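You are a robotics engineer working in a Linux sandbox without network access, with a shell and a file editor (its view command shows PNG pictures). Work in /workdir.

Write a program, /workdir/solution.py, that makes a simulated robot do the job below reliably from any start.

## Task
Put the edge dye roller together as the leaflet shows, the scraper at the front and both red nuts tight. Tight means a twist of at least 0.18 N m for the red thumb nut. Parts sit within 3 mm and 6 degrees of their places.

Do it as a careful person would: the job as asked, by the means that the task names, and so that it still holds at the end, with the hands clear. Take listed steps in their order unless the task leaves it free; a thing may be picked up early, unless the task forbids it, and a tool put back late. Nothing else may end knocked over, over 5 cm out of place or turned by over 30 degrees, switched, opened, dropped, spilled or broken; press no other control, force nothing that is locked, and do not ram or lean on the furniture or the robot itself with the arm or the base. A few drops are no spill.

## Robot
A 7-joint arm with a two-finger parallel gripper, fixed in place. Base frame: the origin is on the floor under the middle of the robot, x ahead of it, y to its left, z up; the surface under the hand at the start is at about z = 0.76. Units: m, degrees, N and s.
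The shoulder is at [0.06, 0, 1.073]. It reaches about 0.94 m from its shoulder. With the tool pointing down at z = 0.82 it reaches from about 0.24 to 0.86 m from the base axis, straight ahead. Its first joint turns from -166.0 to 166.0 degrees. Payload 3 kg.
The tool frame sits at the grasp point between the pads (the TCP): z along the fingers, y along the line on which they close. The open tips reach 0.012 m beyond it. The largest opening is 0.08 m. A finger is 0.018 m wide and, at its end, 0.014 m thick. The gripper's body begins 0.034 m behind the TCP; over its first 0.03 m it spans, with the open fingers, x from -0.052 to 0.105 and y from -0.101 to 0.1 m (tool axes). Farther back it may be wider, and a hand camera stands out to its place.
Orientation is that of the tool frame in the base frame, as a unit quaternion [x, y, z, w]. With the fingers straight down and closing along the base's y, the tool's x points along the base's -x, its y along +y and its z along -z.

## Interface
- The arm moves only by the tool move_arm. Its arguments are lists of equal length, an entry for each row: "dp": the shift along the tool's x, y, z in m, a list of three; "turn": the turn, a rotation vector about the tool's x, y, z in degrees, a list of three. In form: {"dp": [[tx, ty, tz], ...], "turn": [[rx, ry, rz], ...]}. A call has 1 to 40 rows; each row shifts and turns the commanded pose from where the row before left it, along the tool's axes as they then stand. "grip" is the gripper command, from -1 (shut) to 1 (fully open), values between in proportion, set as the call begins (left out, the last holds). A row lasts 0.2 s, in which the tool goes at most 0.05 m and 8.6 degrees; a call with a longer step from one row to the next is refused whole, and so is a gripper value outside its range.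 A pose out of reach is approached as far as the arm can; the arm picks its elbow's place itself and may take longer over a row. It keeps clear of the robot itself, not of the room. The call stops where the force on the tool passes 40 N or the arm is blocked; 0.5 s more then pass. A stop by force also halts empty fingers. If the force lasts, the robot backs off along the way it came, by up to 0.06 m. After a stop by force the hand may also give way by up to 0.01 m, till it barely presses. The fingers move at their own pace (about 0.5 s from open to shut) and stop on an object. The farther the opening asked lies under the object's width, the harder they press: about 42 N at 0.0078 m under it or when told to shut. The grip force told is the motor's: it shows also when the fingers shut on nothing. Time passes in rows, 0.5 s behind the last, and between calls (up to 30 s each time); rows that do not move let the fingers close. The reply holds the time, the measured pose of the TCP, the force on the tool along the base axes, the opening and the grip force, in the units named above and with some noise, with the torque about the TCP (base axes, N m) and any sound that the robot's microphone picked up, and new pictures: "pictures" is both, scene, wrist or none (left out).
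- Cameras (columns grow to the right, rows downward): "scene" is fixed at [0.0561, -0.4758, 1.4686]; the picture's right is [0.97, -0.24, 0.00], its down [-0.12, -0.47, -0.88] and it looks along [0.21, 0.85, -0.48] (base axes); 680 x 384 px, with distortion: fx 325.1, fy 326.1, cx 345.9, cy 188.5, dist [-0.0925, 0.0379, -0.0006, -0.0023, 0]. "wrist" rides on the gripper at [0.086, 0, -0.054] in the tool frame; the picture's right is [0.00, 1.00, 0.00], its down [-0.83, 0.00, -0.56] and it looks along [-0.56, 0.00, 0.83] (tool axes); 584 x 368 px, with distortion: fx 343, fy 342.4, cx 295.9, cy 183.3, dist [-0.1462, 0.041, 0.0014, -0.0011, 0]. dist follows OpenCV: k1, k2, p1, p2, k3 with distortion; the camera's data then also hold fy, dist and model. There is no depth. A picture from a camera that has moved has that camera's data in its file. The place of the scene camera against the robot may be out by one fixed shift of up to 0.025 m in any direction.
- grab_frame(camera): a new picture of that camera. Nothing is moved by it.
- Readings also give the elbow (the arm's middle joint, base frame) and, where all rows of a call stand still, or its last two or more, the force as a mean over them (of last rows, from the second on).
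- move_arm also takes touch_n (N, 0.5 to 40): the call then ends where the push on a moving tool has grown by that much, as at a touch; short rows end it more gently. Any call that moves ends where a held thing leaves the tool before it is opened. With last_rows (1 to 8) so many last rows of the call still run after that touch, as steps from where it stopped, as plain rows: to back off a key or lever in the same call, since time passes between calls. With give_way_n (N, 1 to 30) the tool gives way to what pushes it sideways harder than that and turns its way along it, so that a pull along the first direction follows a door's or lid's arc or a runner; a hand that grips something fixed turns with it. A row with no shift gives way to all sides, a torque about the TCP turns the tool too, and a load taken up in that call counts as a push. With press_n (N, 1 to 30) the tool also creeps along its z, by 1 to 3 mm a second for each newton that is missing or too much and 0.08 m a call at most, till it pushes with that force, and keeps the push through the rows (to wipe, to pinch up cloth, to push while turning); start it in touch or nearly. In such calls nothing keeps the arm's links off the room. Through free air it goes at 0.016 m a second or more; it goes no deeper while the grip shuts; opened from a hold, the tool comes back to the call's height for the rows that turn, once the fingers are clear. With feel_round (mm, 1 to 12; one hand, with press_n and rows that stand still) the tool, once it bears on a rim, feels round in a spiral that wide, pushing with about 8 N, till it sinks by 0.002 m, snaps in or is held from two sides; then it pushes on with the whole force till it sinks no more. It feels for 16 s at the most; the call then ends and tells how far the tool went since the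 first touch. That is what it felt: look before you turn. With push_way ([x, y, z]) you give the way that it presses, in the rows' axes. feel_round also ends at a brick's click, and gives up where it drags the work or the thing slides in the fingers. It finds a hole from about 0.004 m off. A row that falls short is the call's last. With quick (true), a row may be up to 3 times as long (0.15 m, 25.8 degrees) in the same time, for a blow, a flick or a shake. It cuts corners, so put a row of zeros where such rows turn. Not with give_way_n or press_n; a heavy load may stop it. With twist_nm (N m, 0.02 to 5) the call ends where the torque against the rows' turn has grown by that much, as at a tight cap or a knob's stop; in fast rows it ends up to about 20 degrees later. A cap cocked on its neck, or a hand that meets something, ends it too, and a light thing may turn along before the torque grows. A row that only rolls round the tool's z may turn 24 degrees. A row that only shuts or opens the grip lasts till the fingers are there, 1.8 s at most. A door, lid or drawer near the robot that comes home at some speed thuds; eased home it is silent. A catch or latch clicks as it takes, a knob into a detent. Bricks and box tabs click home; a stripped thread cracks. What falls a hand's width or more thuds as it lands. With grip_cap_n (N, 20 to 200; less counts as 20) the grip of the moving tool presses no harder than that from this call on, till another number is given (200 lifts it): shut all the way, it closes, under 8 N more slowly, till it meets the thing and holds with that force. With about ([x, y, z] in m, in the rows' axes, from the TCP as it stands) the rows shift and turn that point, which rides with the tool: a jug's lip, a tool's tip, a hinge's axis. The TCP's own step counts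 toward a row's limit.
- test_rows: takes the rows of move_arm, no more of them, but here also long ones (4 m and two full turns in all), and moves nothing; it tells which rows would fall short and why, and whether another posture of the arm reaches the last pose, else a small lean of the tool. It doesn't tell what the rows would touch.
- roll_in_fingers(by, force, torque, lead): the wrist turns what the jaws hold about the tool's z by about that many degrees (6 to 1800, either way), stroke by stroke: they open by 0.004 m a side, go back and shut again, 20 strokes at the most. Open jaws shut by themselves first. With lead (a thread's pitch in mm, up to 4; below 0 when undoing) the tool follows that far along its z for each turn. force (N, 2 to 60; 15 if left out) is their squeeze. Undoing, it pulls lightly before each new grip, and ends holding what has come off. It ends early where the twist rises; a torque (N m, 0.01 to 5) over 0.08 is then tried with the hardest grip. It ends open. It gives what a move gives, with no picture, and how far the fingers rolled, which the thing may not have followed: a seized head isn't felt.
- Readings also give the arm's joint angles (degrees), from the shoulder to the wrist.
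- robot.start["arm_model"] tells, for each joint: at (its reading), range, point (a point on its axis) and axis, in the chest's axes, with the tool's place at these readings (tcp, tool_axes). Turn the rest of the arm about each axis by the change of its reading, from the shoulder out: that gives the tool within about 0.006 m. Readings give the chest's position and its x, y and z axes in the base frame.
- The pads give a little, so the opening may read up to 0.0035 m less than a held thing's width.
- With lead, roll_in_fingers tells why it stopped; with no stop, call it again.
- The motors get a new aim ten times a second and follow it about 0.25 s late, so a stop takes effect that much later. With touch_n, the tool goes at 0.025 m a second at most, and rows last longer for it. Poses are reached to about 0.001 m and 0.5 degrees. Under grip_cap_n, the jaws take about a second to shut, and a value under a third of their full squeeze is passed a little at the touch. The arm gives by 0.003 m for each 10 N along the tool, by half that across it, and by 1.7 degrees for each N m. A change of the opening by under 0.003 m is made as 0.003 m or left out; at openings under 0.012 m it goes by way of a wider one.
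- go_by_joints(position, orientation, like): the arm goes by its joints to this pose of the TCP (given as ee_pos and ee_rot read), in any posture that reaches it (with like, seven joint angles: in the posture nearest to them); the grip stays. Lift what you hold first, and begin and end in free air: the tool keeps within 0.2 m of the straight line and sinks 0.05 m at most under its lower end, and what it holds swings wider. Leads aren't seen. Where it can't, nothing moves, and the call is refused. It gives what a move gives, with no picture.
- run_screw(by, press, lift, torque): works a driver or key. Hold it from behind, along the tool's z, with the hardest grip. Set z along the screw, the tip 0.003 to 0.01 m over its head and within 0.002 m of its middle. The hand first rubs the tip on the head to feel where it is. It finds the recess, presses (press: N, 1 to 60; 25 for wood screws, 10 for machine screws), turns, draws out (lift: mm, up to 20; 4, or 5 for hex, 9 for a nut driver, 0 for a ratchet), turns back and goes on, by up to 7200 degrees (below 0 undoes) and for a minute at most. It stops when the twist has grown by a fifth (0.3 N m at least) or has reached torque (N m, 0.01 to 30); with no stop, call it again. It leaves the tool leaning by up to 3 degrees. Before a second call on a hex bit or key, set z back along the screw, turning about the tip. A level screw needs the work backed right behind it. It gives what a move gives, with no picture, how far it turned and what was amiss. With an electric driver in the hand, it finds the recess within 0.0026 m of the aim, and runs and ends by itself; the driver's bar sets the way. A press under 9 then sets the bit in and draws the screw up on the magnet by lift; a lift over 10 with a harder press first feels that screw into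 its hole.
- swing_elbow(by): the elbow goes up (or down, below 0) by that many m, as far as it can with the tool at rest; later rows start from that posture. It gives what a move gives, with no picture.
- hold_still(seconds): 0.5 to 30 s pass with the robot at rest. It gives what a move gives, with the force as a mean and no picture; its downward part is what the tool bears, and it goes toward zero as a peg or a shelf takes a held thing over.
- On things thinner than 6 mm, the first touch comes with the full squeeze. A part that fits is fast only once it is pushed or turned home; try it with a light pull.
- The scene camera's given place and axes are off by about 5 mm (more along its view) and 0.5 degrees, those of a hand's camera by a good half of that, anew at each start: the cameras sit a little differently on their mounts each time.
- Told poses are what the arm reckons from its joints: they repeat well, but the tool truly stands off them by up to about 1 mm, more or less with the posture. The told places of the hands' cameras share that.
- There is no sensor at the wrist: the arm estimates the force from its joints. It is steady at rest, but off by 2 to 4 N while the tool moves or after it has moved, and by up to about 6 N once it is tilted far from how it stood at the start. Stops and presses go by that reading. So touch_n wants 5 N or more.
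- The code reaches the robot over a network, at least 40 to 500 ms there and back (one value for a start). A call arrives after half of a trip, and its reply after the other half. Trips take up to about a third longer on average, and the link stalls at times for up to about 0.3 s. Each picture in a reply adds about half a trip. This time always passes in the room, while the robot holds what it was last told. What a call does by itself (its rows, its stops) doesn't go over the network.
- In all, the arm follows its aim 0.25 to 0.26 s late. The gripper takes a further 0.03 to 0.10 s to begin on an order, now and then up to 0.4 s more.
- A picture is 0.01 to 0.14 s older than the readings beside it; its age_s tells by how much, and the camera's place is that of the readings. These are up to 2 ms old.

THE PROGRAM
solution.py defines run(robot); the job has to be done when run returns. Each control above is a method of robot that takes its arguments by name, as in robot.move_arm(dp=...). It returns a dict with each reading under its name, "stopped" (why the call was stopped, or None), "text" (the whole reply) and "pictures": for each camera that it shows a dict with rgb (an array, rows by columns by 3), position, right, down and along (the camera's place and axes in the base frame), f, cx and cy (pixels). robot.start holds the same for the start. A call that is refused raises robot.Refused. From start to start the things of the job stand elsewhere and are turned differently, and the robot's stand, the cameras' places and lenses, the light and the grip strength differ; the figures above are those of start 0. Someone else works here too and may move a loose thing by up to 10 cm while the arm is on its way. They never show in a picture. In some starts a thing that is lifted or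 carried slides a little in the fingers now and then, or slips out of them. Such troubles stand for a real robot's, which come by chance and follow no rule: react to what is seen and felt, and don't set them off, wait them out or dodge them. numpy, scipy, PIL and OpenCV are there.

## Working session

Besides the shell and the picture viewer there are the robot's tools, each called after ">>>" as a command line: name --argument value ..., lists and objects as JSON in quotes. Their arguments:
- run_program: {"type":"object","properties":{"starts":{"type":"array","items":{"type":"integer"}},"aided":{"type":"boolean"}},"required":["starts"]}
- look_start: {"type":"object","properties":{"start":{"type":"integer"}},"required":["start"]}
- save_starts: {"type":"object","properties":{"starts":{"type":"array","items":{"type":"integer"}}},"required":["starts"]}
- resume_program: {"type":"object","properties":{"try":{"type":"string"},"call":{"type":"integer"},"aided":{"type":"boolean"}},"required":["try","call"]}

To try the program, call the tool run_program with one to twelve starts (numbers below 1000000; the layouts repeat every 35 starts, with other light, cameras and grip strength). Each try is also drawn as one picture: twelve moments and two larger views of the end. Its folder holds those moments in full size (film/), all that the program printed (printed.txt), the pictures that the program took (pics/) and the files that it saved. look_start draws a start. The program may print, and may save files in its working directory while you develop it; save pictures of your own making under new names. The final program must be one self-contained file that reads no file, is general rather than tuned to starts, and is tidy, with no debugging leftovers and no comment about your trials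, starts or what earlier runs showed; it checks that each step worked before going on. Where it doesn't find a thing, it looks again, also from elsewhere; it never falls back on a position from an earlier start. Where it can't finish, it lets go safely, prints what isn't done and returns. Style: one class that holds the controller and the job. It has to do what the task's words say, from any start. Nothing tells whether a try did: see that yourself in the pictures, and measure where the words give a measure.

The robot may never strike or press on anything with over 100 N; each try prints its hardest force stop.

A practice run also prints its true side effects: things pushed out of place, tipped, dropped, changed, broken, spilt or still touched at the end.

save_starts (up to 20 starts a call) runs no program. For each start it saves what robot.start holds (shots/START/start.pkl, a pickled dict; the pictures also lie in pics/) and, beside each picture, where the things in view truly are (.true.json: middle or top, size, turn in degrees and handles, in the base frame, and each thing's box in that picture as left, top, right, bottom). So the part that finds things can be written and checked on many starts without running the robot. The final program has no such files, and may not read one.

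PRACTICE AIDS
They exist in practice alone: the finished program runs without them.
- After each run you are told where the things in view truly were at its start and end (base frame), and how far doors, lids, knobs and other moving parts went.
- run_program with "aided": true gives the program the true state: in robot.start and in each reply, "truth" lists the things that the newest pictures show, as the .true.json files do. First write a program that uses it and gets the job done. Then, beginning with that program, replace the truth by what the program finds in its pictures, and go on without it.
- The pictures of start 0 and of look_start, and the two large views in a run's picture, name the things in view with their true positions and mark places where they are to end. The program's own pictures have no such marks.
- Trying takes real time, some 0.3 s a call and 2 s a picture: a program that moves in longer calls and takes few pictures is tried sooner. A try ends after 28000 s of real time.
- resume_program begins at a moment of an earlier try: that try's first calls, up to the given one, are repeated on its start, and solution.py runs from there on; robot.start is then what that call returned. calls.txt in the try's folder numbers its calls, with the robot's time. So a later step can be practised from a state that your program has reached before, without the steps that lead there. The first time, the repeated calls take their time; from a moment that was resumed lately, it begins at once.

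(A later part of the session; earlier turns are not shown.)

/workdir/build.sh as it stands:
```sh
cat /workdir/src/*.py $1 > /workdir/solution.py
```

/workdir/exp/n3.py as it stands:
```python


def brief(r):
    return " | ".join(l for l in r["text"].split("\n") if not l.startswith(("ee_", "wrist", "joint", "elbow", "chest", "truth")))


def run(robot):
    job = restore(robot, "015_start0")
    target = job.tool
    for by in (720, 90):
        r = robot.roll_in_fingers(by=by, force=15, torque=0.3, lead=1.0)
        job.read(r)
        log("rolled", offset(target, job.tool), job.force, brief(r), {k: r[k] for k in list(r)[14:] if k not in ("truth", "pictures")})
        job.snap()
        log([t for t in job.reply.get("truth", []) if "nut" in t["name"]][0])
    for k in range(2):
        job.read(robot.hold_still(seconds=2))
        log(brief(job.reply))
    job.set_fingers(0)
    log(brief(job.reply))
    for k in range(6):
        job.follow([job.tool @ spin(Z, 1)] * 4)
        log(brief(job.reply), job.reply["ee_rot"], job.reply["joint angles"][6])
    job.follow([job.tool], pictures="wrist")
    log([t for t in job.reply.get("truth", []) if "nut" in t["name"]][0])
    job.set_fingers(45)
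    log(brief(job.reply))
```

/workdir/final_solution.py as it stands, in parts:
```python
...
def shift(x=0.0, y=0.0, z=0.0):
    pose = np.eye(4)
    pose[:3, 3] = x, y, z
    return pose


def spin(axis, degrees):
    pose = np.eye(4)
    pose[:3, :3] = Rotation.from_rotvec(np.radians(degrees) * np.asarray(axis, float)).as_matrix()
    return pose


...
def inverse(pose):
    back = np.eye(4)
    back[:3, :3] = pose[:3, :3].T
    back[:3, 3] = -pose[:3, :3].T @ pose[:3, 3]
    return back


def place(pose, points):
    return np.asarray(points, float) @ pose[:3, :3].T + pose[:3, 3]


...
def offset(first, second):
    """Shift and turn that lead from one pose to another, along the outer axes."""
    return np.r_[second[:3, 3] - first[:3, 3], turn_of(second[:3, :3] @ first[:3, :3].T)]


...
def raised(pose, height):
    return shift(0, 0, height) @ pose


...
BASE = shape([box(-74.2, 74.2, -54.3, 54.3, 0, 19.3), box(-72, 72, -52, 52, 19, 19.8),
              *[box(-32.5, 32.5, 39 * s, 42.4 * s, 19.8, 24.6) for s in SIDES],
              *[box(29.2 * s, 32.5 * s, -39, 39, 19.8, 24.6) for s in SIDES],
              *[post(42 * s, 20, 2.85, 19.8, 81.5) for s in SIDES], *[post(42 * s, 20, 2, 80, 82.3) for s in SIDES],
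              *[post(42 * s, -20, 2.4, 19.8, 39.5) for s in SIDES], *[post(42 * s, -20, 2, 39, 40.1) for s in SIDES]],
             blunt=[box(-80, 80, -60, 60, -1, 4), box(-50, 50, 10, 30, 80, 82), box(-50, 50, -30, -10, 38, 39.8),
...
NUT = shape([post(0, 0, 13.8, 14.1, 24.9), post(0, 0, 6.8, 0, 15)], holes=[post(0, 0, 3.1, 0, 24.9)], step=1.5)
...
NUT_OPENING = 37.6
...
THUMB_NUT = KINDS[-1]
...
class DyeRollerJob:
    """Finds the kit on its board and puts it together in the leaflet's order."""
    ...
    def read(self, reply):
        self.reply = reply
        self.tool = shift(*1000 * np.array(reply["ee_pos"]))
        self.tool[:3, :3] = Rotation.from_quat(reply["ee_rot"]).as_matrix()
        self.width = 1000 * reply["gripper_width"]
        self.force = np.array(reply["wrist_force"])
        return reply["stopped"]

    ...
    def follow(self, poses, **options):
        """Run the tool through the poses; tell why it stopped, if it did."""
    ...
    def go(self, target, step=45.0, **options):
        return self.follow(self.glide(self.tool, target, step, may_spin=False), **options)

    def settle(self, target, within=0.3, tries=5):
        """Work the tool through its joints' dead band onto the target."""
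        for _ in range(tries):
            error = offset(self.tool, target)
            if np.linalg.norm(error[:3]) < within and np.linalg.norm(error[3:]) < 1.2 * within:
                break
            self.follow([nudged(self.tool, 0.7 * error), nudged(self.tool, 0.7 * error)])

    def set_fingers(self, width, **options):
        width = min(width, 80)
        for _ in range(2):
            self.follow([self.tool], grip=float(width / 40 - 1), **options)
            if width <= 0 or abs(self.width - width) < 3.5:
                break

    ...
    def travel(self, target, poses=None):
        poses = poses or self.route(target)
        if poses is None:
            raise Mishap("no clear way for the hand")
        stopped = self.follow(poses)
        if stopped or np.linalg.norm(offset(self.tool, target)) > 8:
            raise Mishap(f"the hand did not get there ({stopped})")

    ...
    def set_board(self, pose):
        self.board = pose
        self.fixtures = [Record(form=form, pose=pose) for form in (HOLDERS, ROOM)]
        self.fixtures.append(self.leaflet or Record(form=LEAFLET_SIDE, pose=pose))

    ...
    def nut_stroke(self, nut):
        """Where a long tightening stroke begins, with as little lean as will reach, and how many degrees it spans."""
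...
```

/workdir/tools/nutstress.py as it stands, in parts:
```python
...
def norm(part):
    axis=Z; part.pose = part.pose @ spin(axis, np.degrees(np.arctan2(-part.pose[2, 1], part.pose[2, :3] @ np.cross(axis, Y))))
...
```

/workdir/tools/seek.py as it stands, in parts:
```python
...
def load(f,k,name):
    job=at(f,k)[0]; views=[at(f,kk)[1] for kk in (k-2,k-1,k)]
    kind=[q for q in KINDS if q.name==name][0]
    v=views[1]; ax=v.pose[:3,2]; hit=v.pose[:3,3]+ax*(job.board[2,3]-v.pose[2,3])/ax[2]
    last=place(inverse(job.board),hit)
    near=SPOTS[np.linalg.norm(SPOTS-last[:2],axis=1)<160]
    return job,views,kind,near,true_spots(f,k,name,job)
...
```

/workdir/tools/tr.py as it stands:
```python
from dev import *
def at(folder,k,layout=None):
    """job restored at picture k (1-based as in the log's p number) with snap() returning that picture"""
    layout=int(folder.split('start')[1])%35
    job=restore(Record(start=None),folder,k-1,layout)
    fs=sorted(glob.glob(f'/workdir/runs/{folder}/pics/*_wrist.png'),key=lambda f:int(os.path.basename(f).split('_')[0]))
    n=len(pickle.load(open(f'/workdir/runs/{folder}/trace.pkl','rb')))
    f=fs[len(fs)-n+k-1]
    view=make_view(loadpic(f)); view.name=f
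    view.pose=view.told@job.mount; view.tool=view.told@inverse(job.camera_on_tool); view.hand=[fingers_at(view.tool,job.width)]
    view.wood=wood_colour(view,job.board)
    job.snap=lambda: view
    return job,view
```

View /tmp/ev_a.png

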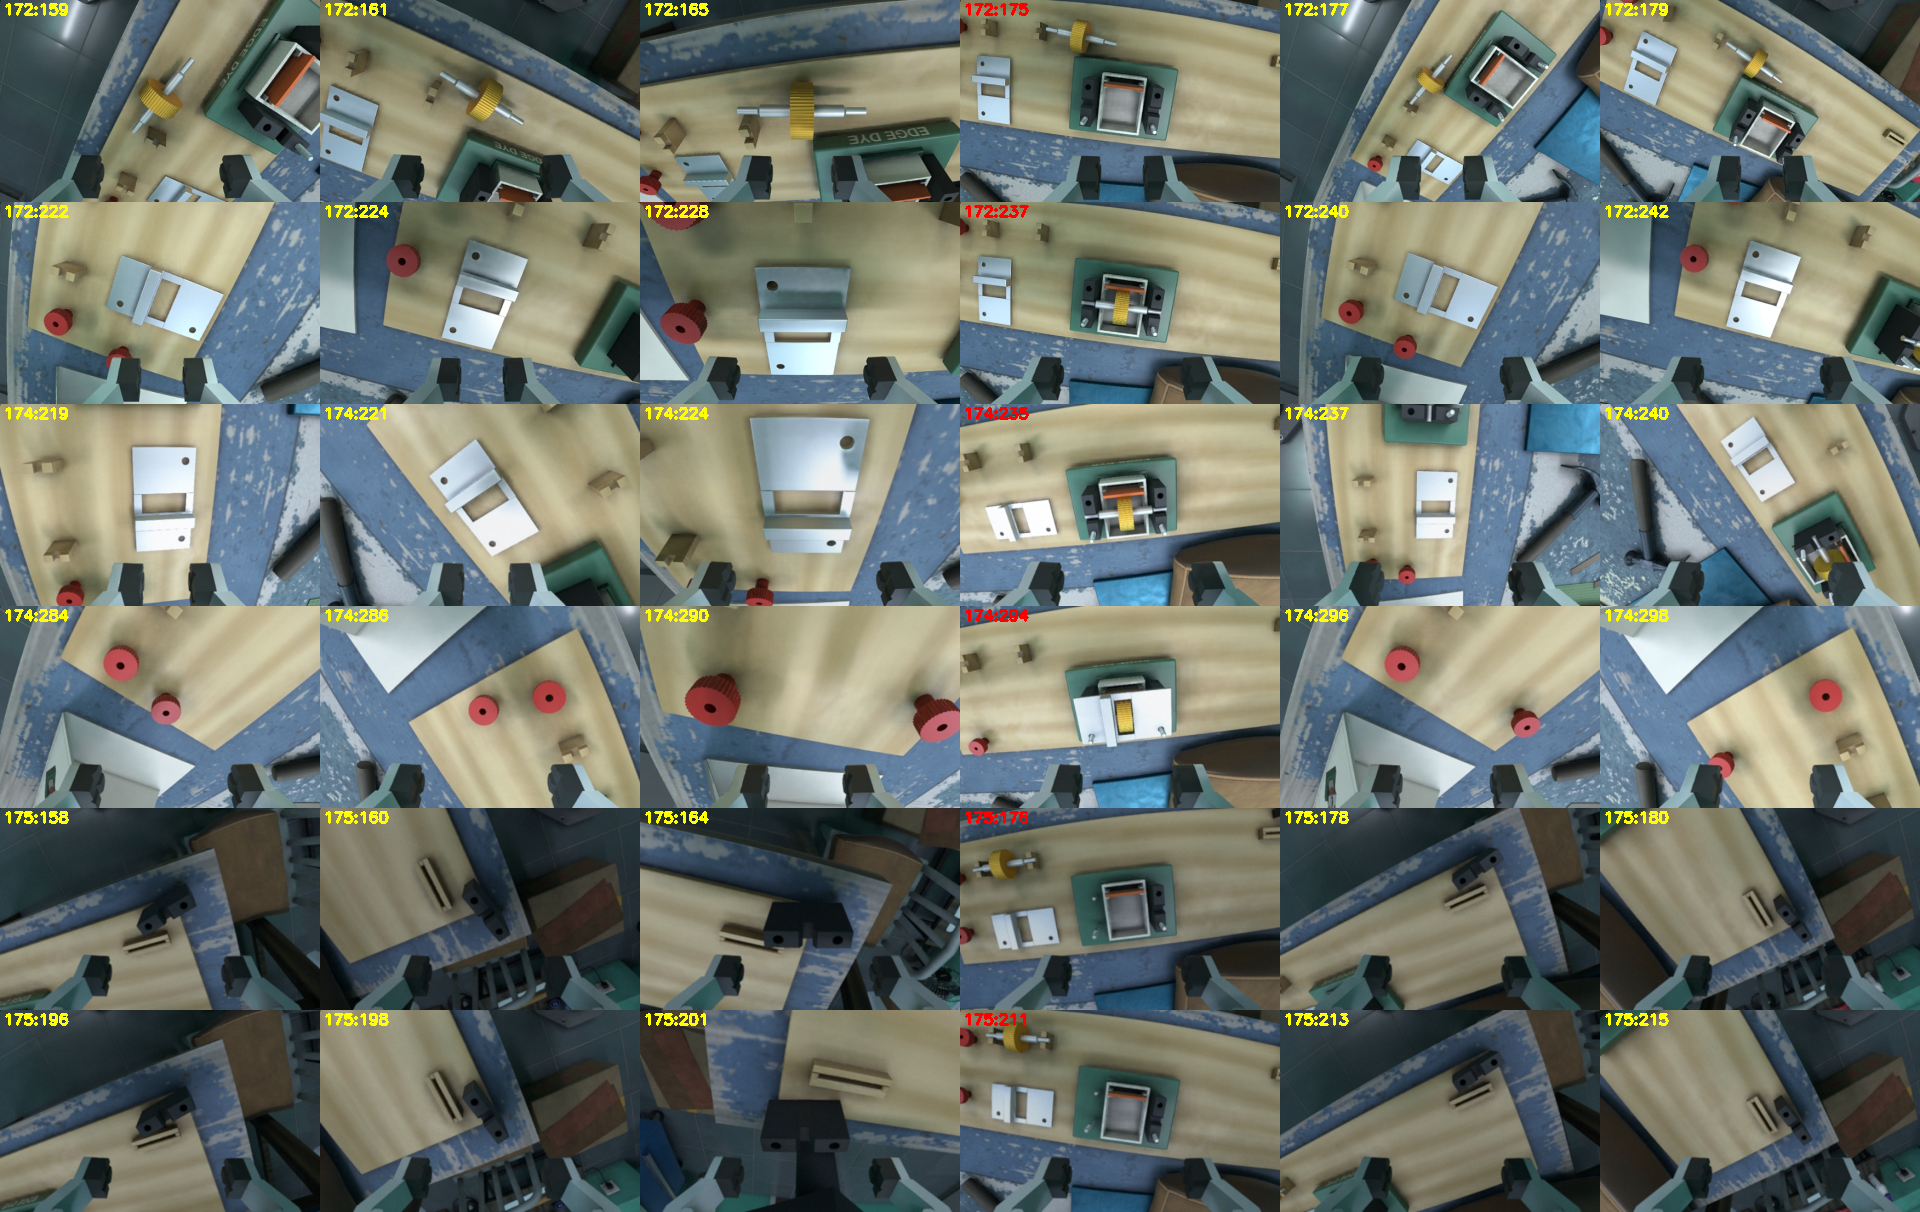

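View /tmp/ev_b.png

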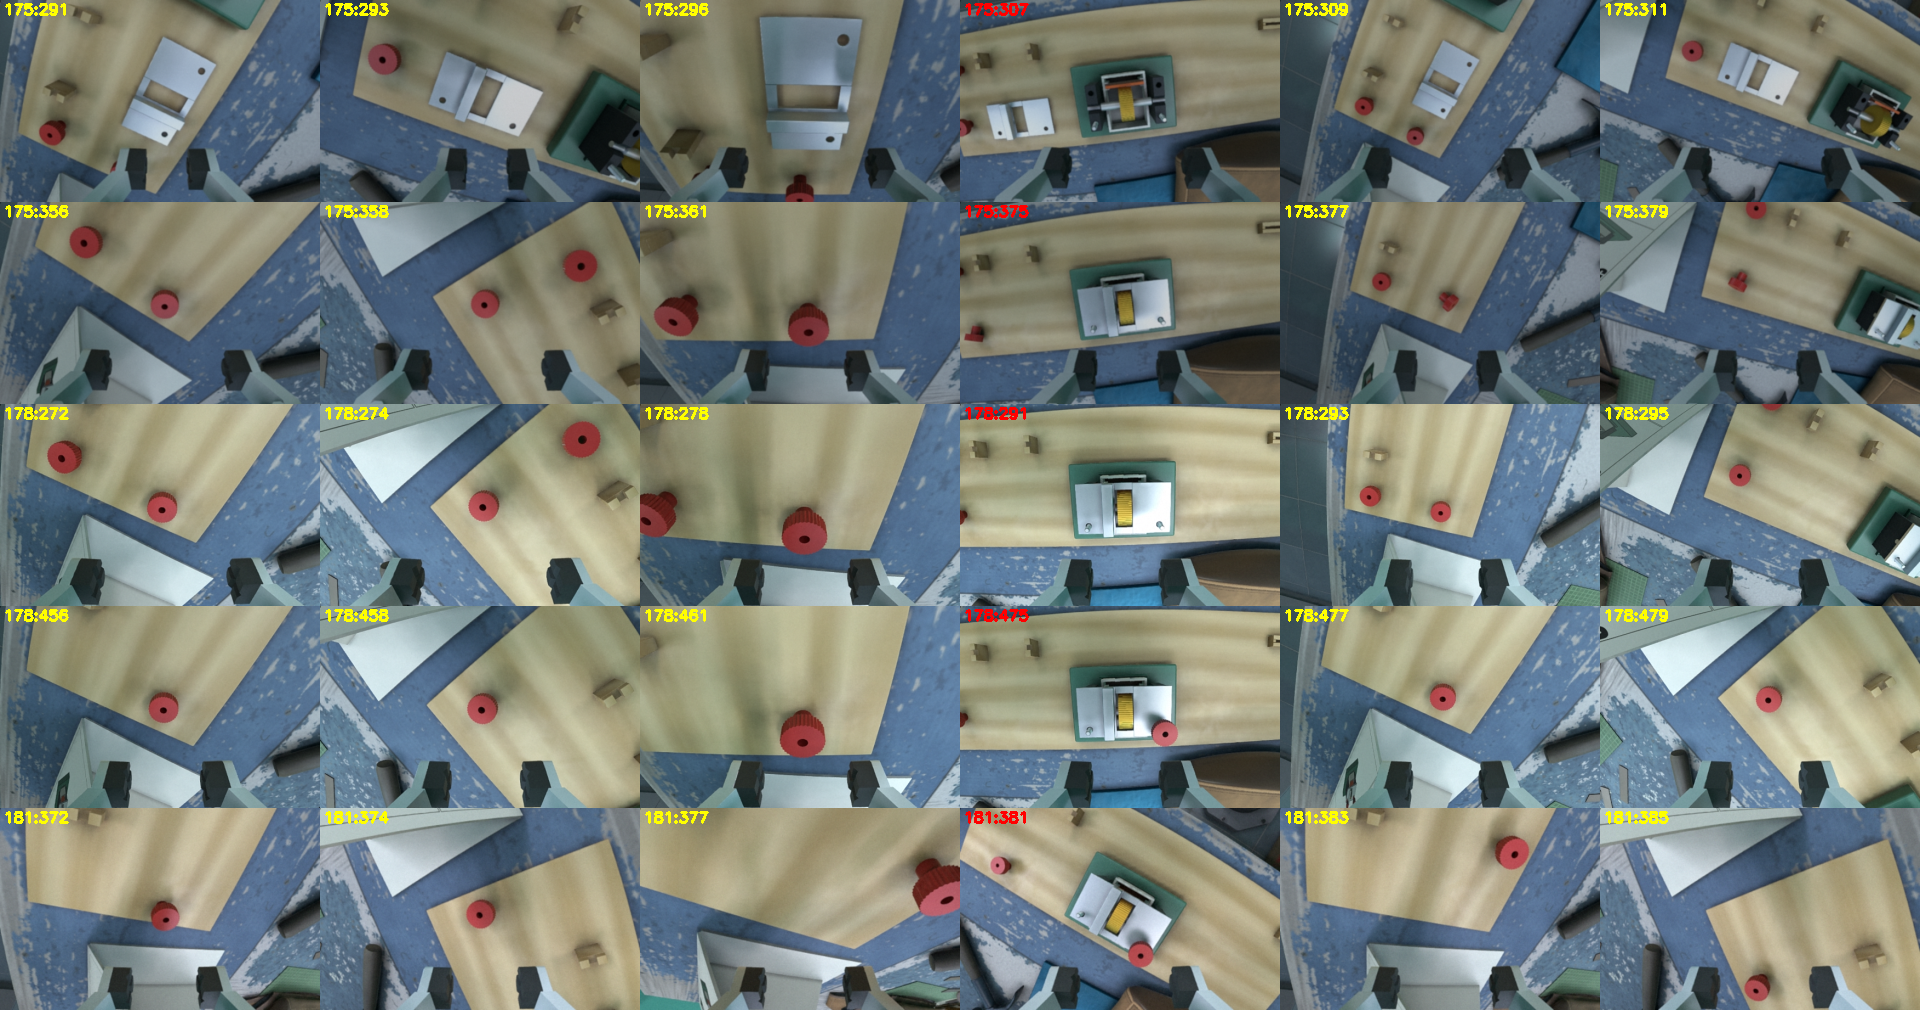

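```bash
cd /workdir && cat > /tmp/tm.py <<'E'
import glob,os,numpy as np
ev=[(172,175),(172,237),(174,235),(174,294),(175,176),(175,211),(175,307),(175,375),(178,291),(178,475),(181,381)]
for s,n in ev:
    L=[l.split() for l in open(f'runs/047_start{s}/calls.txt')]
    t=np.array([float(l[1]) for l in L]); d=np.diff(np.r_[0,t])
    ns=sorted(int(os.path.basename(f).split('_')[0]) for f in glob.glob(f'runs/047_start{s}/pics/*_wrist.png'))
    print(s,n,'calls',len(L),'last pic',ns[-1],'prev pic',ns[ns.index(n)-1], set(' '.join(l[3:]) for l in L))
E
python /tmp/tm.py; sed -n 1,40p tools/episodes.py | head -5; cat shots/0/pics/*wrist.true.json | head -c 700
cat > exp/twist.py <<'E'


def nuts_of(job):
    return [t for t in job.reply.get("truth", []) if "nut" in t["name"]]


def run(robot):
    now = robot.start
    job = DyeRollerJob(Record(start=pickle.load(open("/workdir/shots/0/start.pkl", "rb"))))
    job.robot = robot
    job.read(now)
    job.follow([job.tool], pictures="both")
    truth = job.reply["truth"]
    base = [t for t in truth if t["name"].endswith("base")][0]
    print(base)
    pose = shift(*1000 * np.array(base["middle"][:2]), 769) @ spin(Z, base["yaw"])
    job.base = Record(form=BASE, pose=pose)
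    job.set_board(pose)
    for t in nuts_of(job):
        middle = 1000 * np.array(t["middle"])
        local = place(inverse(pose), middle)
        nut = Record(kind=THUMB_NUT, form=NUT, seat=shift(local[0], local[1], 68))
        nut.pose = pose @ nut.seat
        job.parts.append(nut)
    for nut in job.parts:
        hold, span = job.nut_stroke(nut)
        axis = pose @ shift(*nut.seat[:2, 3])
        job.set_fingers(NUT_OPENING)
        job.travel(raised(axis @ hold, 25))
        job.go(axis @ hold, 4, touch_n=8)
        job.settle(axis @ hold, 0.4, 3)
        job.set_fingers(0, grip_cap_n=200)
        rows = []
        for k in range(16):
            if k:
                job.follow([axis @ spin(Z, -(3 * k - j)) @ hold for j in (2, 1, 0)])
            job.follow([job.tool] * 4, pictures="wrist")
            mine = min(nuts_of(job), key=lambda t: np.linalg.norm(1000 * np.array(t["middle"][:2]) - axis[:2, 3]))
            b = [t for t in job.reply["truth"] if t["name"].endswith("base")][0]
            rows.append((round(offset(axis @ hold, job.tool)[5], 1), mine["yaw"], b["yaw"], round(job.reply["torque"][2], 2)))
        print("hand turn, nut yaw, base yaw, torque z:", rows)
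        job.set_fingers(NUT_OPENING)
        job.go(raised(job.tool, 40), 8)
E
sh build.sh exp/twist.py
```

```text
172 175 calls 543 last pic 597 prev pic 165 {'move_arm'}
172 237 calls 543 last pic 597 prev pic 228 {'move_arm'}
174 235 calls 568 last pic 628 prev pic 224 {'move_arm'}
174 294 calls 568 last pic 628 prev pic 290 {'move_arm'}
175 176 calls 658 last pic 715 prev pic 164 {'move_arm'}
175 211 calls 658 last pic 715 prev pic 201 {'move_arm'}
175 307 calls 658 last pic 715 prev pic 296 {'move_arm'}
175 375 calls 658 last pic 715 prev pic 361 {'move_arm'}
178 291 calls 622 last pic 676 prev pic 278 {'move_arm'}
178 475 calls 622 last pic 676 prev pic 461 {'move_arm'}
181 381 calls 525 last pic 580 prev pic 377 {'move_arm'}
from tr import *
import re
NAMES={'dye tank':'dye tank','scraper':'orange scraper','bearing block':'bearing block','roller':'brass roller','fence plate':'fence plate','thumb nut':'red thumb nut'}
def episodes(first=21):
    out=[]
{"time_s": 0.0, "things": [{"name": "dye tank", "centre": [0.36, 0.613, 0.784], "size": [0.056, 0.076, 0.03], "yaw": -19.0, "tilt": 0, "foot_top_z": [0.769, 0.799], "box": [461, 59, 565, 143]}, {"name": "orange scraper", "centre": [0.323, 0.521, 0.788], "size": [0.048, 0.003, 0.038], "yaw": -45.0, "tilt": 0, "foot_top_z": [0.769, 0.807], "box": [411, 42, 469, 89]}, {"name": "bearing block", "centre": [0.264, 0.52, 0.791], "size": [0.014, 0.06, 0.044], "yaw": -121.0, "tilt": 0, "foot_top_z": [0.769, 0.813], "box": [412, -16, 480, 38]}, {"name": "bearing block", "centre": [0.366, 0.455, 0.791], "size": [0.014, 0.06, 0.044], "yaw": 68.0, "tilt": 0, "foot_top_z": [0.769, 0.813], "box": [341, 69,
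```

```bash
cd /workdir && sed -i 's/\["middle"\]/["centre"]/g' exp/twist.py && sh build.sh exp/twist.py && python -c "import solution"
```

```text
(no output)
```

>>> resume_program --try "047_start180" --call 757 --aided true

```text
start 180: the program ran to its end; ended at 1493 s after 81 calls; force stops 0; side effects: none; picture: runs/048_start180/film.png
truly, at the start (base frame, m): dye tank middle [0.857, 0.03, 0.784], turned -90.0 degrees; orange scraper middle [0.747, 0.14, 0.788], turned -90.0 degrees; bearing block middle [0.705, -0.028, 0.791], turned -177.0 degrees; bearing block middle [0.804, 0.097, 0.791], turned -66.0 degrees; brass roller middle [0.752, -0.29, 0.794], turned -90.0 degrees; fence plate middle [0.867, -0.303, 0.777], turned -170.0 degrees; red thumb nut middle [0.752, -0.39, 0.781], turned -90.0 degrees; red thumb nut middle [0.852, -0.395, 0.781], turned -90.0 degrees
truly, at the end (base frame, m): dye tank middle [0.837, -0.118, 0.804], turned -90.0 degrees; orange scraper middle [0.812, -0.118, 0.812], turned -89.0 degrees; bearing block middle [0.837, -0.161, 0.811], turned 90.0 degrees; bearing block middle [0.836, -0.077, 0.811], turned -90.0 degrees; brass roller middle [0.837, -0.119, 0.825], turned -90.0 degrees; fence plate middle [0.837, -0.119, 0.841], turned -90.0 degrees; red thumb nut middle [0.856, -0.076, 0.849], turned -108.0 degrees; red thumb nut middle [0.857, -0.16, 0.849], turned -168.0 degrees; dye roller base middle [0.836, -0.118, 0.81], turned -90.0 degrees; dye roller board middle [0.807, -0.12, 0.778], turned -90.0 degrees; cobbler's hammer middle [1.087, -0.311, 0.774], turned -129.0 degrees; suede shoulder bag middle [1.154, 0.162, 0.788]
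{'name': 'dye roller base', 'centre': [0.837, -0.12, 0.81], 'size': [0.15, 0.11, 0.082], 'yaw': -90.0, 'tilt': 0, 'foot_top_z': [0.769, 0.851]}
hand turn, nut yaw, base yaw, torque z: [(np.float64(-0.2), -103.0, -90.0, -0.03), (np.float64(-2.7), -103.0, -90.0, 0.02), (np.float64(-6.1), -103.0, -90.0, -0.01), (np.float64(-9.0), -103.0, -90.0, -0.06), (np.float64(-11.7), -104.0, -90.0, 0.03), (np.float64(-14.8), -105.0, -90.0, -0.02), (np.float64(-18.0), -105.0, -90.0, 0.13), (np.float64(-21.0), -106.0, -90.0, 0.15), (np.float64(-24.0), -107.0, -90.0, 0.1), (np.float64(-27.0), -107.0, -90.0, 0.0), (np.float64(-30.1), -107.0, -90.0, -0.05), (np.float64(-32.9), -108.0, -90.0, 0.0), (np.float64(-36.4), -108.0, -90.0, -0.06), (np.float64(-38.7), -108.0, -90.0, -0.02), (np.float64(-42.2), -108.0, -90.0, -0.02), (np.float64(-44.9), -108.0, -90.0, 0.06)]
hand turn, nut yaw, base yaw, torque z: [(np.float64(-0.4), -161.0, -90.0, -0.17), (np.float64(-2.6), -161.0, -90.0, 0.09), (np.float64(-6.2), -162.0, -90.0, 0.14), (np.float64(-8.8), -162.0, -90.0, -0.08), (np.float64(-12.1), -162.0, -90.0, -0.18), (np.float64(-15.1), -162.0, -90.0, 0.04), (np.float64(-17.9), -162.0, -90.0, 0.11), (np.float64(-21.0), -163.0, -90.0, 0.03), (np.float64(-23.8), -163.0, -90.0, 0.16), (np.float64(-27.0), -165.0, -90.0, 0.06), (np.float64(-30.1), -166.0, -90.0, 0.16), (np.float64(-33.0), -167.0, -90.0, 0.08), (np.float64(-35.7), -167.0, -90.0, 0.05), (np.float64(-39.0), -168.0, -90.0, 0.0), (np.float64(-42.1), -168.0, -90.0, 0.15), (np.float64(-45.2), -168.0, -90.0, 0.03)]
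```

```bash
cd /workdir && cp final_solution.py solution.py && ls runs | tr '\n' ' ' | cut -c1-2500; echo; for f in exp/n1.py exp/n2.py exp/n3.py; do echo "== $f"; cat $f | tail -n +4; done; grep -n "log(" src/h_nuts.py
```

```text
002_start1 004_start0 005_start0 006_start2 007_start0 008_start0 009_start0 009_start10 009_start16 009_start17 009_start2 009_start21 009_start22 009_start25 009_start3 009_start4 009_start5 009_start7 010_start1 010_start11 010_start12 010_start13 010_start14 010_start15 010_start18 010_start19 010_start20 010_start6 010_start8 010_start9 011_start23 011_start24 011_start26 011_start27 011_start28 011_start29 011_start30 011_start31 011_start32 011_start33 011_start34 012_start0 013_start0 014_start0 015_start0 016_start0 017_start0 018_start0 019_start1 019_start10 019_start11 019_start12 019_start13 019_start2 019_start4 019_start5 019_start6 019_start7 019_start8 019_start9 020_start2 020_start3 020_start5 020_start8 021_start2 022_start2 023_start2 023_start3 023_start5 023_start8 024_start14 024_start17 024_start22 024_start26 024_start3 024_start30 024_start5 024_start8 025_start0 025_start11 025_start15 025_start18 025_start20 025_start23 025_start6 025_start9 026_start18 027_start18 028_start18 029_start1 029_start10 029_start12 029_start13 029_start16 029_start19 029_start4 029_start7 030_start12 030_start21 030_start24 030_start25 030_start29 030_start6 031_start18 032_start18 033_start18 034_start18 034_start53 035_start18 036_start18 037_start101 037_start88 037_start91 037_start94 037_start95 037_start97 037_start98 037_start99 038_start102 038_start103 038_start104 038_start105 038_start106 038_start107 038_start108 038_start109 038_start110 038_start111 038_start112 038_start114 039_start109 039_start112 039_start114 039_start95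 040_start109 041_start109 042_start109 043_start3 043_start34 044_start113 044_start115 044_start116 044_start117 044_start118 044_start119 044_start120 044_start121 044_start122 044_start124 044_start125 044_start127 045_start1 045_start11 045_start12 045_start22 045_start4 045_start7 046_start128 046_start131 046_start135 046_start141 046_start143 046_start144 046_start145 046_start147 046_start151 046_start152 046_start157 046_start162 047_start170 047_start171 047_start172 047_start173 047_start174 047_start175 047_start176 047_start177 047_start178 047_start179 047_start180 047_start181 048_start180 

== exp/n1.py
    job = restore(robot, "013_start0")
    seat = job.base.pose @ KINDS[5].seats[0]
    part = job.held
    part.pose = job.tool @ part.in_hand
    goal = seat @ spin(Z, turn_of(inverse(seat) @ part.pose)[2])
    target = job.sight(goal)
    job.settle(raised(target, 22))
    job.go(raised(target, 5), 1, touch_n=6)
    log("touch", offset(target, job.tool), job.force, job.reply["text"])
    job.snap()
    for k in range(4):
        r = robot.roll_in_fingers(by=360, force=15, torque=0.25, lead=1.0)
        job.read(r)
        log("rolled", offset(target, job.tool), job.force, job.width, r["text"])
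        log({k: v for k, v in r.items() if k not in ("text", "pictures", "truth")})
        job.snap()
        log([t for t in job.reply.get("truth", []) if "nut" in t["name"]])
== exp/n2.py
    return " | ".join(l for l in r["text"].split("\n") if not l.startswith(("ee_", "wrist", "joint", "elbow", "chest", "truth")))


def run(robot):
    job = restore(robot, "013_start0")
    seat = job.base.pose @ KINDS[5].seats[0]
    part = job.held
    part.pose = job.tool @ part.in_hand
    goal = seat @ spin(Z, turn_of(inverse(seat) @ part.pose)[2])
    target = job.sight(goal)
    job.settle(raised(target, 22))
    job.go(raised(target, 5), 1, touch_n=6)
    log("touch", offset(target, job.tool), job.force)
    job.follow([job.tool] * 2, press_n=6, feel_round=3)
    log("felt", offset(target, job.tool), brief(job.reply))
    job.snap()
    log([t for t in job.reply.get("truth", []) if "nut" in t["name"]][0])
    for by in (1800, 720, 90):
        r = robot.roll_in_fingers(by=by, force=15, torque=0.25, lead=1.0)
        job.read(r)
        log("rolled", offset(target, job.tool), job.force, brief(r), list(r))
        job.snap()
        log([t for t in job.reply.get("truth", []) if "nut" in t["name"]][0])
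    job.set_fingers(0)
    log(brief(job.reply))
    for k in range(6):
        job.follow([job.tool @ spin(Z, 1)] * 4)
        log(brief(job.reply), job.reply["ee_rot"], job.reply["joint angles"][6])
    job.follow([job.tool], pictures="wrist")
    log([t for t in job.reply.get("truth", []) if "nut" in t["name"]][0])
    job.set_fingers(45)
    log(brief(job.reply))
== exp/n3.py
    return " | ".join(l for l in r["text"].split("\n") if not l.startswith(("ee_", "wrist", "joint", "elbow", "chest", "truth")))


def run(robot):
    job = restore(robot, "015_start0")
    target = job.tool
    for by in (720, 90):
        r = robot.roll_in_fingers(by=by, force=15, torque=0.3, lead=1.0)
        job.read(r)
        log("rolled", offset(target, job.tool), job.force, brief(r), {k: r[k] for k in list(r)[14:] if k not in ("truth", "pictures")})
        job.snap()
        log([t for t in job.reply.get("truth", []) if "nut" in t["name"]][0])
    for k in range(2):
        job.read(robot.hold_still(seconds=2))
        log(brief(job.reply))
    job.set_fingers(0)
    log(brief(job.reply))
    for k in range(6):
        job.follow([job.tool @ spin(Z, 1)] * 4)
        log(brief(job.reply), job.reply["ee_rot"], job.reply["joint angles"][6])
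    job.follow([job.tool], pictures="wrist")
    log([t for t in job.reply.get("truth", []) if "nut" in t["name"]][0])
    job.set_fingers(45)
    log(brief(job.reply))
15:                    log("stroke", lean, count)
29:        log("  nut", share, np.array([x, y, z - PLATE_TOP, pose[2, 3]]))
46:        log("stroke", turned, self.width, self.reply["grip_force"], self.force, self.reply["torque"][2])
```

```bash
cd /workdir && for d in runs/01[5-9]_* runs/020_*; do echo "== $d"; cat $d/printed.txt | cut -c1-210 | tail -n 26; done 2>/dev/null | head -150; echo; grep -i "stroke\|twist\|turned" runs/046_start128/log.txt | tail -n 14 | cut -c1-260
```

```text
== runs/015_start0
[c255 p1] sight thumb nut q [0.58 0.64] hand [ 0.08  0.04 -0.01 -0.01  0.05  0.  ] base [ 0.85 -0.58 -0.56  0.02  0.02 -0.04]
[c261 p1]    stopped: stopped in row 17: the force on the tool changed by as much as was ask [0.8 0.1 0. ]
[c261 p1] touch [-0.63  0.53  6.25  0.34 -0.2   0.05] [0.8 0.1 0. ]
[c262 p1]    stopped: stopped in row 2: it sank and bears again, or is held from two sides;  [ 0.8 -0.3 -0.5]
[c262 p1] felt [-0.73  0.53  6.05  0.15 -0.03 -0.06] t: 479.9 | mean force: [1.28, -0.1, 5.07] | torque: [0.07, 0.04, 0.03] | gripper_width: 0.0264 | grip_force: 41.5 | the tool went since the first touch: [-0.
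[c263 p2] {'name': 'red thumb nut', 'centre': [0.555, 0.445, 0.855], 'size': [0.028, 0.028, 0.025], 'yaw': -105.0, 'tilt': 0, 'foot_top_z': [0.843, 0.868]}
[c264 p2] rolled [ -0.43   0.63   3.15  -0.31   0.4  -50.91] [ 2.  -0.4 -0.4] t: 541.9 | mean force: [1.89, -0.33, -0.34] | torque: [0.06, 0.16, -0.09] | gripper_width: 0.0418 | grip_force: 0.0 | fingers rolled
[c265 p3] {'name': 'red thumb nut', 'centre': [0.555, 0.445, 0.853], 'size': [0.028, 0.028, 0.025], 'yaw': 25.0, 'tilt': 0, 'foot_top_z': [0.84, 0.865]}
[c266 p3] rolled [ -0.63   1.13   2.25   0.19   0.88 -51.24] [1.1 0.8 0.8] t: 593.6 | mean force: [1.12, 0.91, 0.85] | torque: [-0.09, 0.09, -0.07] | gripper_width: 0.0418 | grip_force: 0.0 | fingers rolled: 72
[c267 p4] {'name': 'red thumb nut', 'centre': [0.555, 0.445, 0.851], 'size': [0.028, 0.028, 0.025], 'yaw': 24.0, 'tilt': 0, 'foot_top_z': [0.838, 0.863]}
[c268 p4] rolled [ -0.03  -0.17   2.35   0.59   0.91 -21.08] [ 1.2  0.1 -0.6] t: 615.6 | mean force: [1.15, -0.02, -0.56] | torque: [-0.03, 0.04, -0.08] | gripper_width: 0.0418 | grip_force: 0.1 | fingers rolle
[c269 p5] {'name': 'red thumb nut', 'centre': [0.555, 0.445, 0.851], 'size': [0.028, 0.028, 0.025], 'yaw': -66.0, 'tilt': 0, 'foot_top_z': [0.838, 0.863]}
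[c270 p5] t: 618.1 | mean force: [1.26, 0.11, -0.53] | torque: [-0.05, 0.05, -0.08] | gripper_width: 0.0264 | grip_force: 42.2
[c271 p5] t: 619.6 | mean force: [1.05, -0.01, -0.62] | torque: [-0.08, 0.0, -0.08] | gripper_width: 0.0264 | grip_force: 42.2 [0.438, 0.899, 0.002, -0.006] 91.3
[c272 p5] t: 621.0 | mean force: [1.81, -0.28, 0.4] | torque: [0.1, 0.09, -0.08] | gripper_width: 0.0264 | grip_force: 42.0 [0.446, 0.895, 0.002, -0.006] 92.2
[c273 p5] t: 622.5 | mean force: [0.69, 0.54, 0.56] | torque: [-0.03, -0.04, -0.03] | gripper_width: 0.0264 | grip_force: 41.8 [0.454, 0.891, 0.002, -0.006] 93.1
[c274 p5] t: 623.9 | mean force: [1.79, 0.82, 0.06] | torque: [-0.01, 0.06, -0.09] | gripper_width: 0.0264 | grip_force: 41.9 [0.462, 0.887, 0.002, -0.006] 94.0
[c275 p5] t: 625.4 | mean force: [0.68, 0.59, -0.08] | torque: [0.06, -0.08, -0.01] | gripper_width: 0.0264 | grip_force: 42.2 [0.469, 0.883, 0.002, -0.006] 94.9
[c276 p5] t: 626.8 | mean force: [0.68, 0.98, -1.18] | torque: [-0.03, -0.04, -0.08] | gripper_width: 0.0264 | grip_force: 42.4 [0.477, 0.879, 0.002, -0.006] 95.8
[c277 p5] {'name': 'red thumb nut', 'centre': [0.555, 0.445, 0.85], 'size': [0.028, 0.028, 0.025], 'yaw': -72.0, 'tilt': 0, 'foot_top_z': [0.838, 0.863]}
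[c278 p5] t: 628.8 | mean force: [0.9, 0.83, -1.23] | torque: [-0.05, -0.05, -0.05] | gripper_width: 0.0444 | grip_force: 0.0
== runs/016_start0
[c270 p0] rolled [ -0.7    1.5   -1.6    1.03  -0.82 165.26] [ 1.9  0.4 -1.3] t: 662.4 | mean force: [1.82, 0.35, -1.27] | torque: [0.01, 0.28, -0.2] | gripper_width: 0.0418 | grip_force: 0.1 | fingers rolled: 
[c271 p1] {'name': 'red thumb nut', 'centre': [0.555, 0.445, 0.849], 'size': [0.028, 0.028, 0.025], 'yaw': -139.0, 'tilt': 0, 'foot_top_z': [0.837, 0.862]}
[c272 p1] rolled [ -0.6    1.3   -1.5    0.73  -1.04 164.28] [ 1.7 -1.3 -0.1] t: 675.5 | mean force: [1.77, -1.42, 0.02] | torque: [0.15, 0.07, -0.07] | gripper_width: 0.0418 | grip_force: 0.0 | fingers rolled:
[c273 p2] {'name': 'red thumb nut', 'centre': [0.555, 0.445, 0.849], 'size': [0.028, 0.028, 0.025], 'yaw': -141.0, 'tilt': 0, 'foot_top_z': [0.837, 0.862]}
[c274 p2] t: 679.1 | mean force: [1.74, -1.28, -0.09] | torque: [0.17, 0.08, -0.06] | gripper_width: 0.0418 | grip_force: 0.0
[c275 p2] t: 681.8 | mean force: [1.76, -1.3, -0.09] | torque: [0.16, 0.09, -0.07] | gripper_width: 0.0418 | grip_force: 0.2
[c276 p2] t: 682.8 | mean force: [1.83, -1.23, 0.05] | torque: [0.25, -0.08, 0.01] | gripper_width: 0.0264 | grip_force: 41.9
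[c277 p2] t: 684.3 | mean force: [1.47, -1.17, 0.96] | torque: [0.04, 0.02, 0.13] | gripper_width: 0.0266 | grip_force: 42.0 [0.832, -0.554, -0.002, 0.0] -57.7
[c278 p2] t: 685.7 | mean force: [2.44, 0.07, 0.51] | torque: [0.01, 0.48, 0.06] | gripper_width: 0.0266 | grip_force: 41.8 [0.827, -0.563, -0.002, 0.0] -56.6
[c279 p2] t: 687.1 | mean force: [2.04, 0.24, 0.08] | torque: [0.11, 0.18, 0.13] | gripper_width: 0.0266 | grip_force: 42.2 [0.823, -0.568, -0.002, 0.0] -56.0
[c280 p2] t: 688.6 | mean force: [1.86, 1.02, 0.41] | torque: [0.1, 0.18, 0.2] | gripper_width: 0.0266 | grip_force: 41.6 [0.817, -0.576, -0.002, 0.0] -54.9
[c281 p2] t: 690.0 | mean force: [1.56, 0.4, -0.59] | torque: [0.12, 0.15, 0.2] | gripper_width: 0.0266 | grip_force: 41.3 [0.813, -0.582, -0.001, -0.001] -54.1
[c282 p2] t: 691.5 | mean force: [1.8, -1.22, -0.02] | torque: [0.24, 0.38, 0.15] | gripper_width: 0.0266 | grip_force: 41.9 [0.807, -0.591, -0.001, -0.001] -53.1
[c283 p2] {'name': 'red thumb nut', 'centre': [0.555, 0.445, 0.849], 'size': [0.028, 0.028, 0.025], 'yaw': -146.0, 'tilt': 0, 'foot_top_z': [0.837, 0.862]}
[c284 p2] t: 693.5 | mean force: [1.23, -0.83, -0.54] | torque: [0.21, 0.06, -0.09] | gripper_width: 0.0446 | grip_force: 0.0
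== runs/017_start0
[c355 p0] 14 -58.8 -157.0 [0.23 0.09 0.05 0.12] 0.12 [-1.9 -0.9  1.4] 
[c360 p0] 15 -51.1 -157.0 [-0.04 -0.09 -0.1  -0.12] -0.09 [4.2 6.2 0.6] 
[c365 p0] 16 -44.2 -157.0 [0.29 0.17 0.19 0.09] 0.18 [2.1 2.7 0.9] 
[c370 p0] 17 -37.1 -158.0 [0.13 0.13 0.14 0.04] 0.11 [7.7 0.2 0.8] 
[c375 p0] 18 -29.7 -158.0 [0.21 0.16 0.15 0.06] 0.15 [ 3.5  3.5 -1.5] 
[c380 p0] 19 -22.0 -159.0 [-0.13 -0.15 -0.16 -0.16] -0.15 [ 1.  -0.8  0.4] 
[c385 p0] 20 -15.0 -159.0 [0.12 0.06 0.05 0.11] 0.08 [-0.2 -3.9  2.3] 
[c390 p0] 21 -7.9 -159.0 [ 0.07  0.09  0.08 -0.06] 0.04 [ 4.9  0.5 -0.4] 
[c395 p0] 22 -0.3 -160.0 [-0.11  0.15 -0.16 -0.19] -0.08 [ 5.6 -1.4 -1.5] 
[c400 p0] 23 6.9 -160.0 [-0.2  -0.31 -0.13  0.04] -0.15 [2.6 0.  0.3] 
[c405 p0] 24 14.1 -160.0 [ 0.08 -0.02 -0.07 -0.06] -0.02 [ 1.6  0.  -0.3] 
[c410 p0] 25 21.4 -161.0 [ 0.2  -0.07  0.12  0.07] 0.08 [ 4.  -0.6 -1. ] 
[c415 p0] 26 28.8 -162.0 [-0.07 -0.05  0.01  0.08] -0.01 [0.6 1.  0. ] 
[c420 p0] 27 36.0 -162.0 [ 0.01 -0.22 -0.21 -0.26] -0.17 [ 1.2 -0.2  0.2] 
[c425 p0] 28 43.2 -162.0 [ 0.02  0.03  0.05 -0.09] 0.0 [-0.3 -1.3  2.7] 
[c430 p0] 29 50.2 -162.0 [0.15 0.3  0.28 0.11] 0.21 [ 0.   1.5 -0.1] 
[c435 p0] 30 57.8 -163.0 [ 0.09  0.02 -0.11  0.  ] 0.0 [0.7 1.7 0.3] 
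[c440 p0] 31 65.1 -163.0 [-0.1  -0.16 -0.16 -0.12] -0.14 [1.7 0.6 0.2] 
[c445 p0] 32 72.0 -163.0 [0.3  0.08 0.18 0.13] 0.17 [-2.8  1.  -0.1] 
[c450 p0] 33 79.3 -164.0 [0.21 0.28 0.13 0.16] 0.2 [-0.6 -0.4 -0.9] 
[c455 p0] 34 86.6 -164.0 [ 0.03 -0.16 -0.12 -0.18] -0.11 [ 0.9 -1.9  0.9] 
[c460 p0] 35 94.1 -164.0 [-0.11 -0.16 -0.16 -0.24] -0.17 [ 1.3 -1.4 -0.1] 
[c465 p0] 36 101.0 -164.0 [0.21 0.2  0.07 0.06] 0.14 [ 0.2  1.1 -0.3] 
[c470 p0] 37 108.7 -165.0 [0.17 0.06 0.11 0.05] 0.1 [ 5.4  2.7 -0.3] 
[c475 p0] 38 116.1 -165.0 [ 0.02 -0.02 -0.14 -0.04] -0.05 [-0.7 -1.1 -0.1] 
[c480 p0] 39 118.9 -165.0 [-0.05 -0.18 -0.14 -0.09] -0.11 [ 3.6 -0.1 -0.7] 
== runs/018_start0
DONE
== runs/019_start1
[c169 p56] NO GRASP fence plate
Not finished: the fence plate is not in place
== runs/019_start10
[c193 p65] MISHAP the thumb nut is not where it was
DONE
== runs/019_start11
[c75 p28] NOT SITTING
[c79 p30] MISHAP the scraper is not where it was
[c106 p43] MISHAP the scraper is not where it was
[c133 p56] MISHAP the scraper is not where it was
Not finished: the scraper is not in place
== runs/019_start12
[c161 p56] NO GRASP fence plate
Not finished: the fence plate is not in place
== runs/019_start13
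DONE
== runs/019_start2
[c22 p11] NO GRASP dye tank
Not finished: the dye tank is not in place
== runs/019_start4
[c157 p56] NO GRASP fence plate
Not finished: the fence plate is not in place
== runs/019_start5
[c167 p57] NO GRASP fence plate
Not finished: the fence plate is not in place
== runs/019_start6
[c321 p89] MISHAP the thumb nut is not where it was
DONE
== runs/019_start7
[c29 p12] MISHAP the dye tank slipped out of the fingers
[c192 p63] NO GRASP fence plate
Not finished: the fence plate is not in place
== runs/019_start8
[c163 p56] NO GRASP fence plate
Not finished: the fence plate is not in place
== runs/019_start9
DONE
== runs/020_start2
[c22 p11] PARK dye tank 26.86 8.0 74 [  0.    14.86   4.62  37.5   37.5  -84.22] [-245.52  -84.38   38.01   61.47  -80.24  -80.25]
[c30 p12] MISHAP the hand did not get there (None)
[c31 p12] ASIDE FAILED no place to set the dye tank down
Not finished: no place to set the dye tank down
== runs/020_start3
[c30 p15] PARK dye tank 30.84 3.74 74 [  0.    25.38   3.14  32.85  32.85 -85.58] [-245.51  -24.37   38.02   61.5   -80.21  -80.22]
[c53 p22] PARK dye tank 26.65 8.0 74 [  0.    11.89  28.71  98.86 -98.86  44.01] [-150.    -80.47    0.     -0.      0.01 -135.05]
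[c56 p23] MISHAP the dye tank is not where it was
[c70 p29] PARK dye tank 26.81 8.0 74 [  0.    11.89  28.71  98.86 -98.86  44.01] [-150.19  -80.19   -0.45   -0.     -0.   -135.13]
[c73 p30] MISHAP the dye tank is not where it was
[c87 p36] PARK dye tank 26.86 8.0 74 [  0.    11.89  28.71  98.86 -98.86  44.01] [-150.08  -80.38   -0.56   -0.     -0.   -135.13]
[c90 p37] MISHAP the dye tank is not where it was
[c104 p43] PARK dye tank 26.83 8.0 74 [  0.    11.89  28.71  98.86 -98.86  44.01] [-150.11  -80.34   -0.49   -0.     -0.   -135.1 ]
[c107 p44] MISHAP the dye tank is not where it was
[c121 p50] PARK dye tank 26.85 8.0 74 [  0.    11.89  28.71  98.86 -98.86  44.01] [-150.07  -80.31   -0.53   -0.     -0.   -135.11]
[c124 p51] MISHAP the dye tank is not where it was
[c138 p57] PARK dye tank 26.76 8.0 74 [  0.    11.89  28.71  98.86 -98.86  44.01] [-150.38  -80.15   -0.45   -0.     -0.   -135.12]
[c141 p58] MISHAP the dye tank is not where it was
[c155 p64] PARK dye tank 26.86 8.0 74 [  0.    11.89  28.71  98.86 -98.86  44.01] [-150.32  -80.47   -0.54   -0.     -0.   -135.09]
[c158 p65] MISHAP the dye tank is not where it was
[c172 p71] PARK dye tank 26.9 8.0 74 [  0.    11.89  28.71  98.86 -98.86  44.01] [-150.01  -80.48   -0.7    -0.     -0.   -135.08]
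[c175 p72] MISHAP the dye tank is not where it was
[c189 p78] PARK dye tank 26.82 8.0 74 [  0.    11.89  28.71  98.86 -98.86  44.01] [-150.02  -80.33   -0.57   -0.     -0.   -135.1 ]
[c192 p79] MISHAP the dye tank is not where it was
Not finished: the dye tank is not in its place
== runs/020_start5
[c22 p11] NO GRASP dye tank
[c26 p13] PARK bearing block 6.57 8.0 32 [   0.      0.     30.    127.28 -127.28    0.  ] [-260.      7.7    -0.02    0.     -0.     29.89]
[c50 p20] NO GRASP dye tank
[c54 p22] PARK bearing block 6.56 8.0 78 [  0.   0.  34. 180.   0.   0.] [-260.      7.7    -0.02    0.     -0.     29.89]
[c81 p29] NO GRASP dye tank
[c85 p31] PARK bearing block 6.56 8.0 78 [  0.   0.  34.   0. 180.   0.] [-260.      7.7    -0.02    0.     -0.     29.89]
[c99 p32] MISHAP the bearing block slipped out of the fingers
[c113 p38] NO GRASP dye tank
[c117 p40] PARK bearing block 14.91 8.0 32 [   0.      0.62   28.1  -117.56  117.56   18.62] [-259.92    8.43   -0.25    0.      0.     29.81]
[c145 p47] NO GRASP dye tank
[c149 p49] PARK bearing block 14.93 8.0 78 [  0.     0.    30.   176.07   0.    37.42] [-259.92    8.43   -0.25    0.      0.     29.81]
[c176 p56] NO GRASP dye tank
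[c180 p58] PARK bearing block 15.13 8.0 78 [  0.   0.  30.   0. 156.   0.] [-259.92    8.43   -0.25    0.      0.     29.81]
[c209 p65] NO GRASP dye tank
[c213 p67] PARK bearing block 21.58 8.0 78 [  0.   0.  34.   0. 180.   0.] [-259.92    8.43   -0.25    0.      0.     29.81]
[c239 p74] NO GRASP dye tank
[c243 p76] PARK bearing block 21.65 8.0 78 [  0.   0.  26. 180.   0.   0.] [-259.92    8.43   -0.25    0.      0.     29.81]
[c271 p83] NO GRASP dye tank

[c466 p125] stroke 180.34 26.7 28.8 [-6.1 -3.3 -2.6] 0.08
[c474 p126] stroke 180.57 26.7 29.4 [-5.4 -0.5  1.4] -0.01
[c479 p127] stroke 180.0 26.7 28.7 [-3.8  0.3  1.5] 0.09
[c484 p128] stroke 179.89 26.7 28.2 [-4.4 -1.4 -0.7] 0.09
[c492 p129] stroke 179.66 26.7 28.7 [-4.8 -0.7 -0.9] -0.01
[c500 p130] stroke 180.81 26.7 28.3 [-2.6  0.8 -0.5] -0.03
[c508 p131] stroke 180.0 26.7 27.7 [0.2 2.8 2.2] 0.0
[c516 p132] stroke 179.55 27.1 30.9 [-1.7  2.3 -1.8] 0.28
[c524 p133] stroke 180.11 27.1 28.3 [-3.5 -2.6  2.3] 0.28
[c532 p134] stroke 1.75 27.4 28.4 [-0.1 -1.2  2.3] 0.07
[c535 p134] stroke 0 31
[c542 p136] stroke 180.0 26.9 28.5 [-2.9 -2.1  0.6] 0.11
[c547 p137] stroke 138.4 26.9 27.3 [-1.3 -2.7 -0.7] 0.04
[c555 p138] stroke 12.48 26.7 26.3 [-0.8 -1.1 -0.3] 0.08
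```

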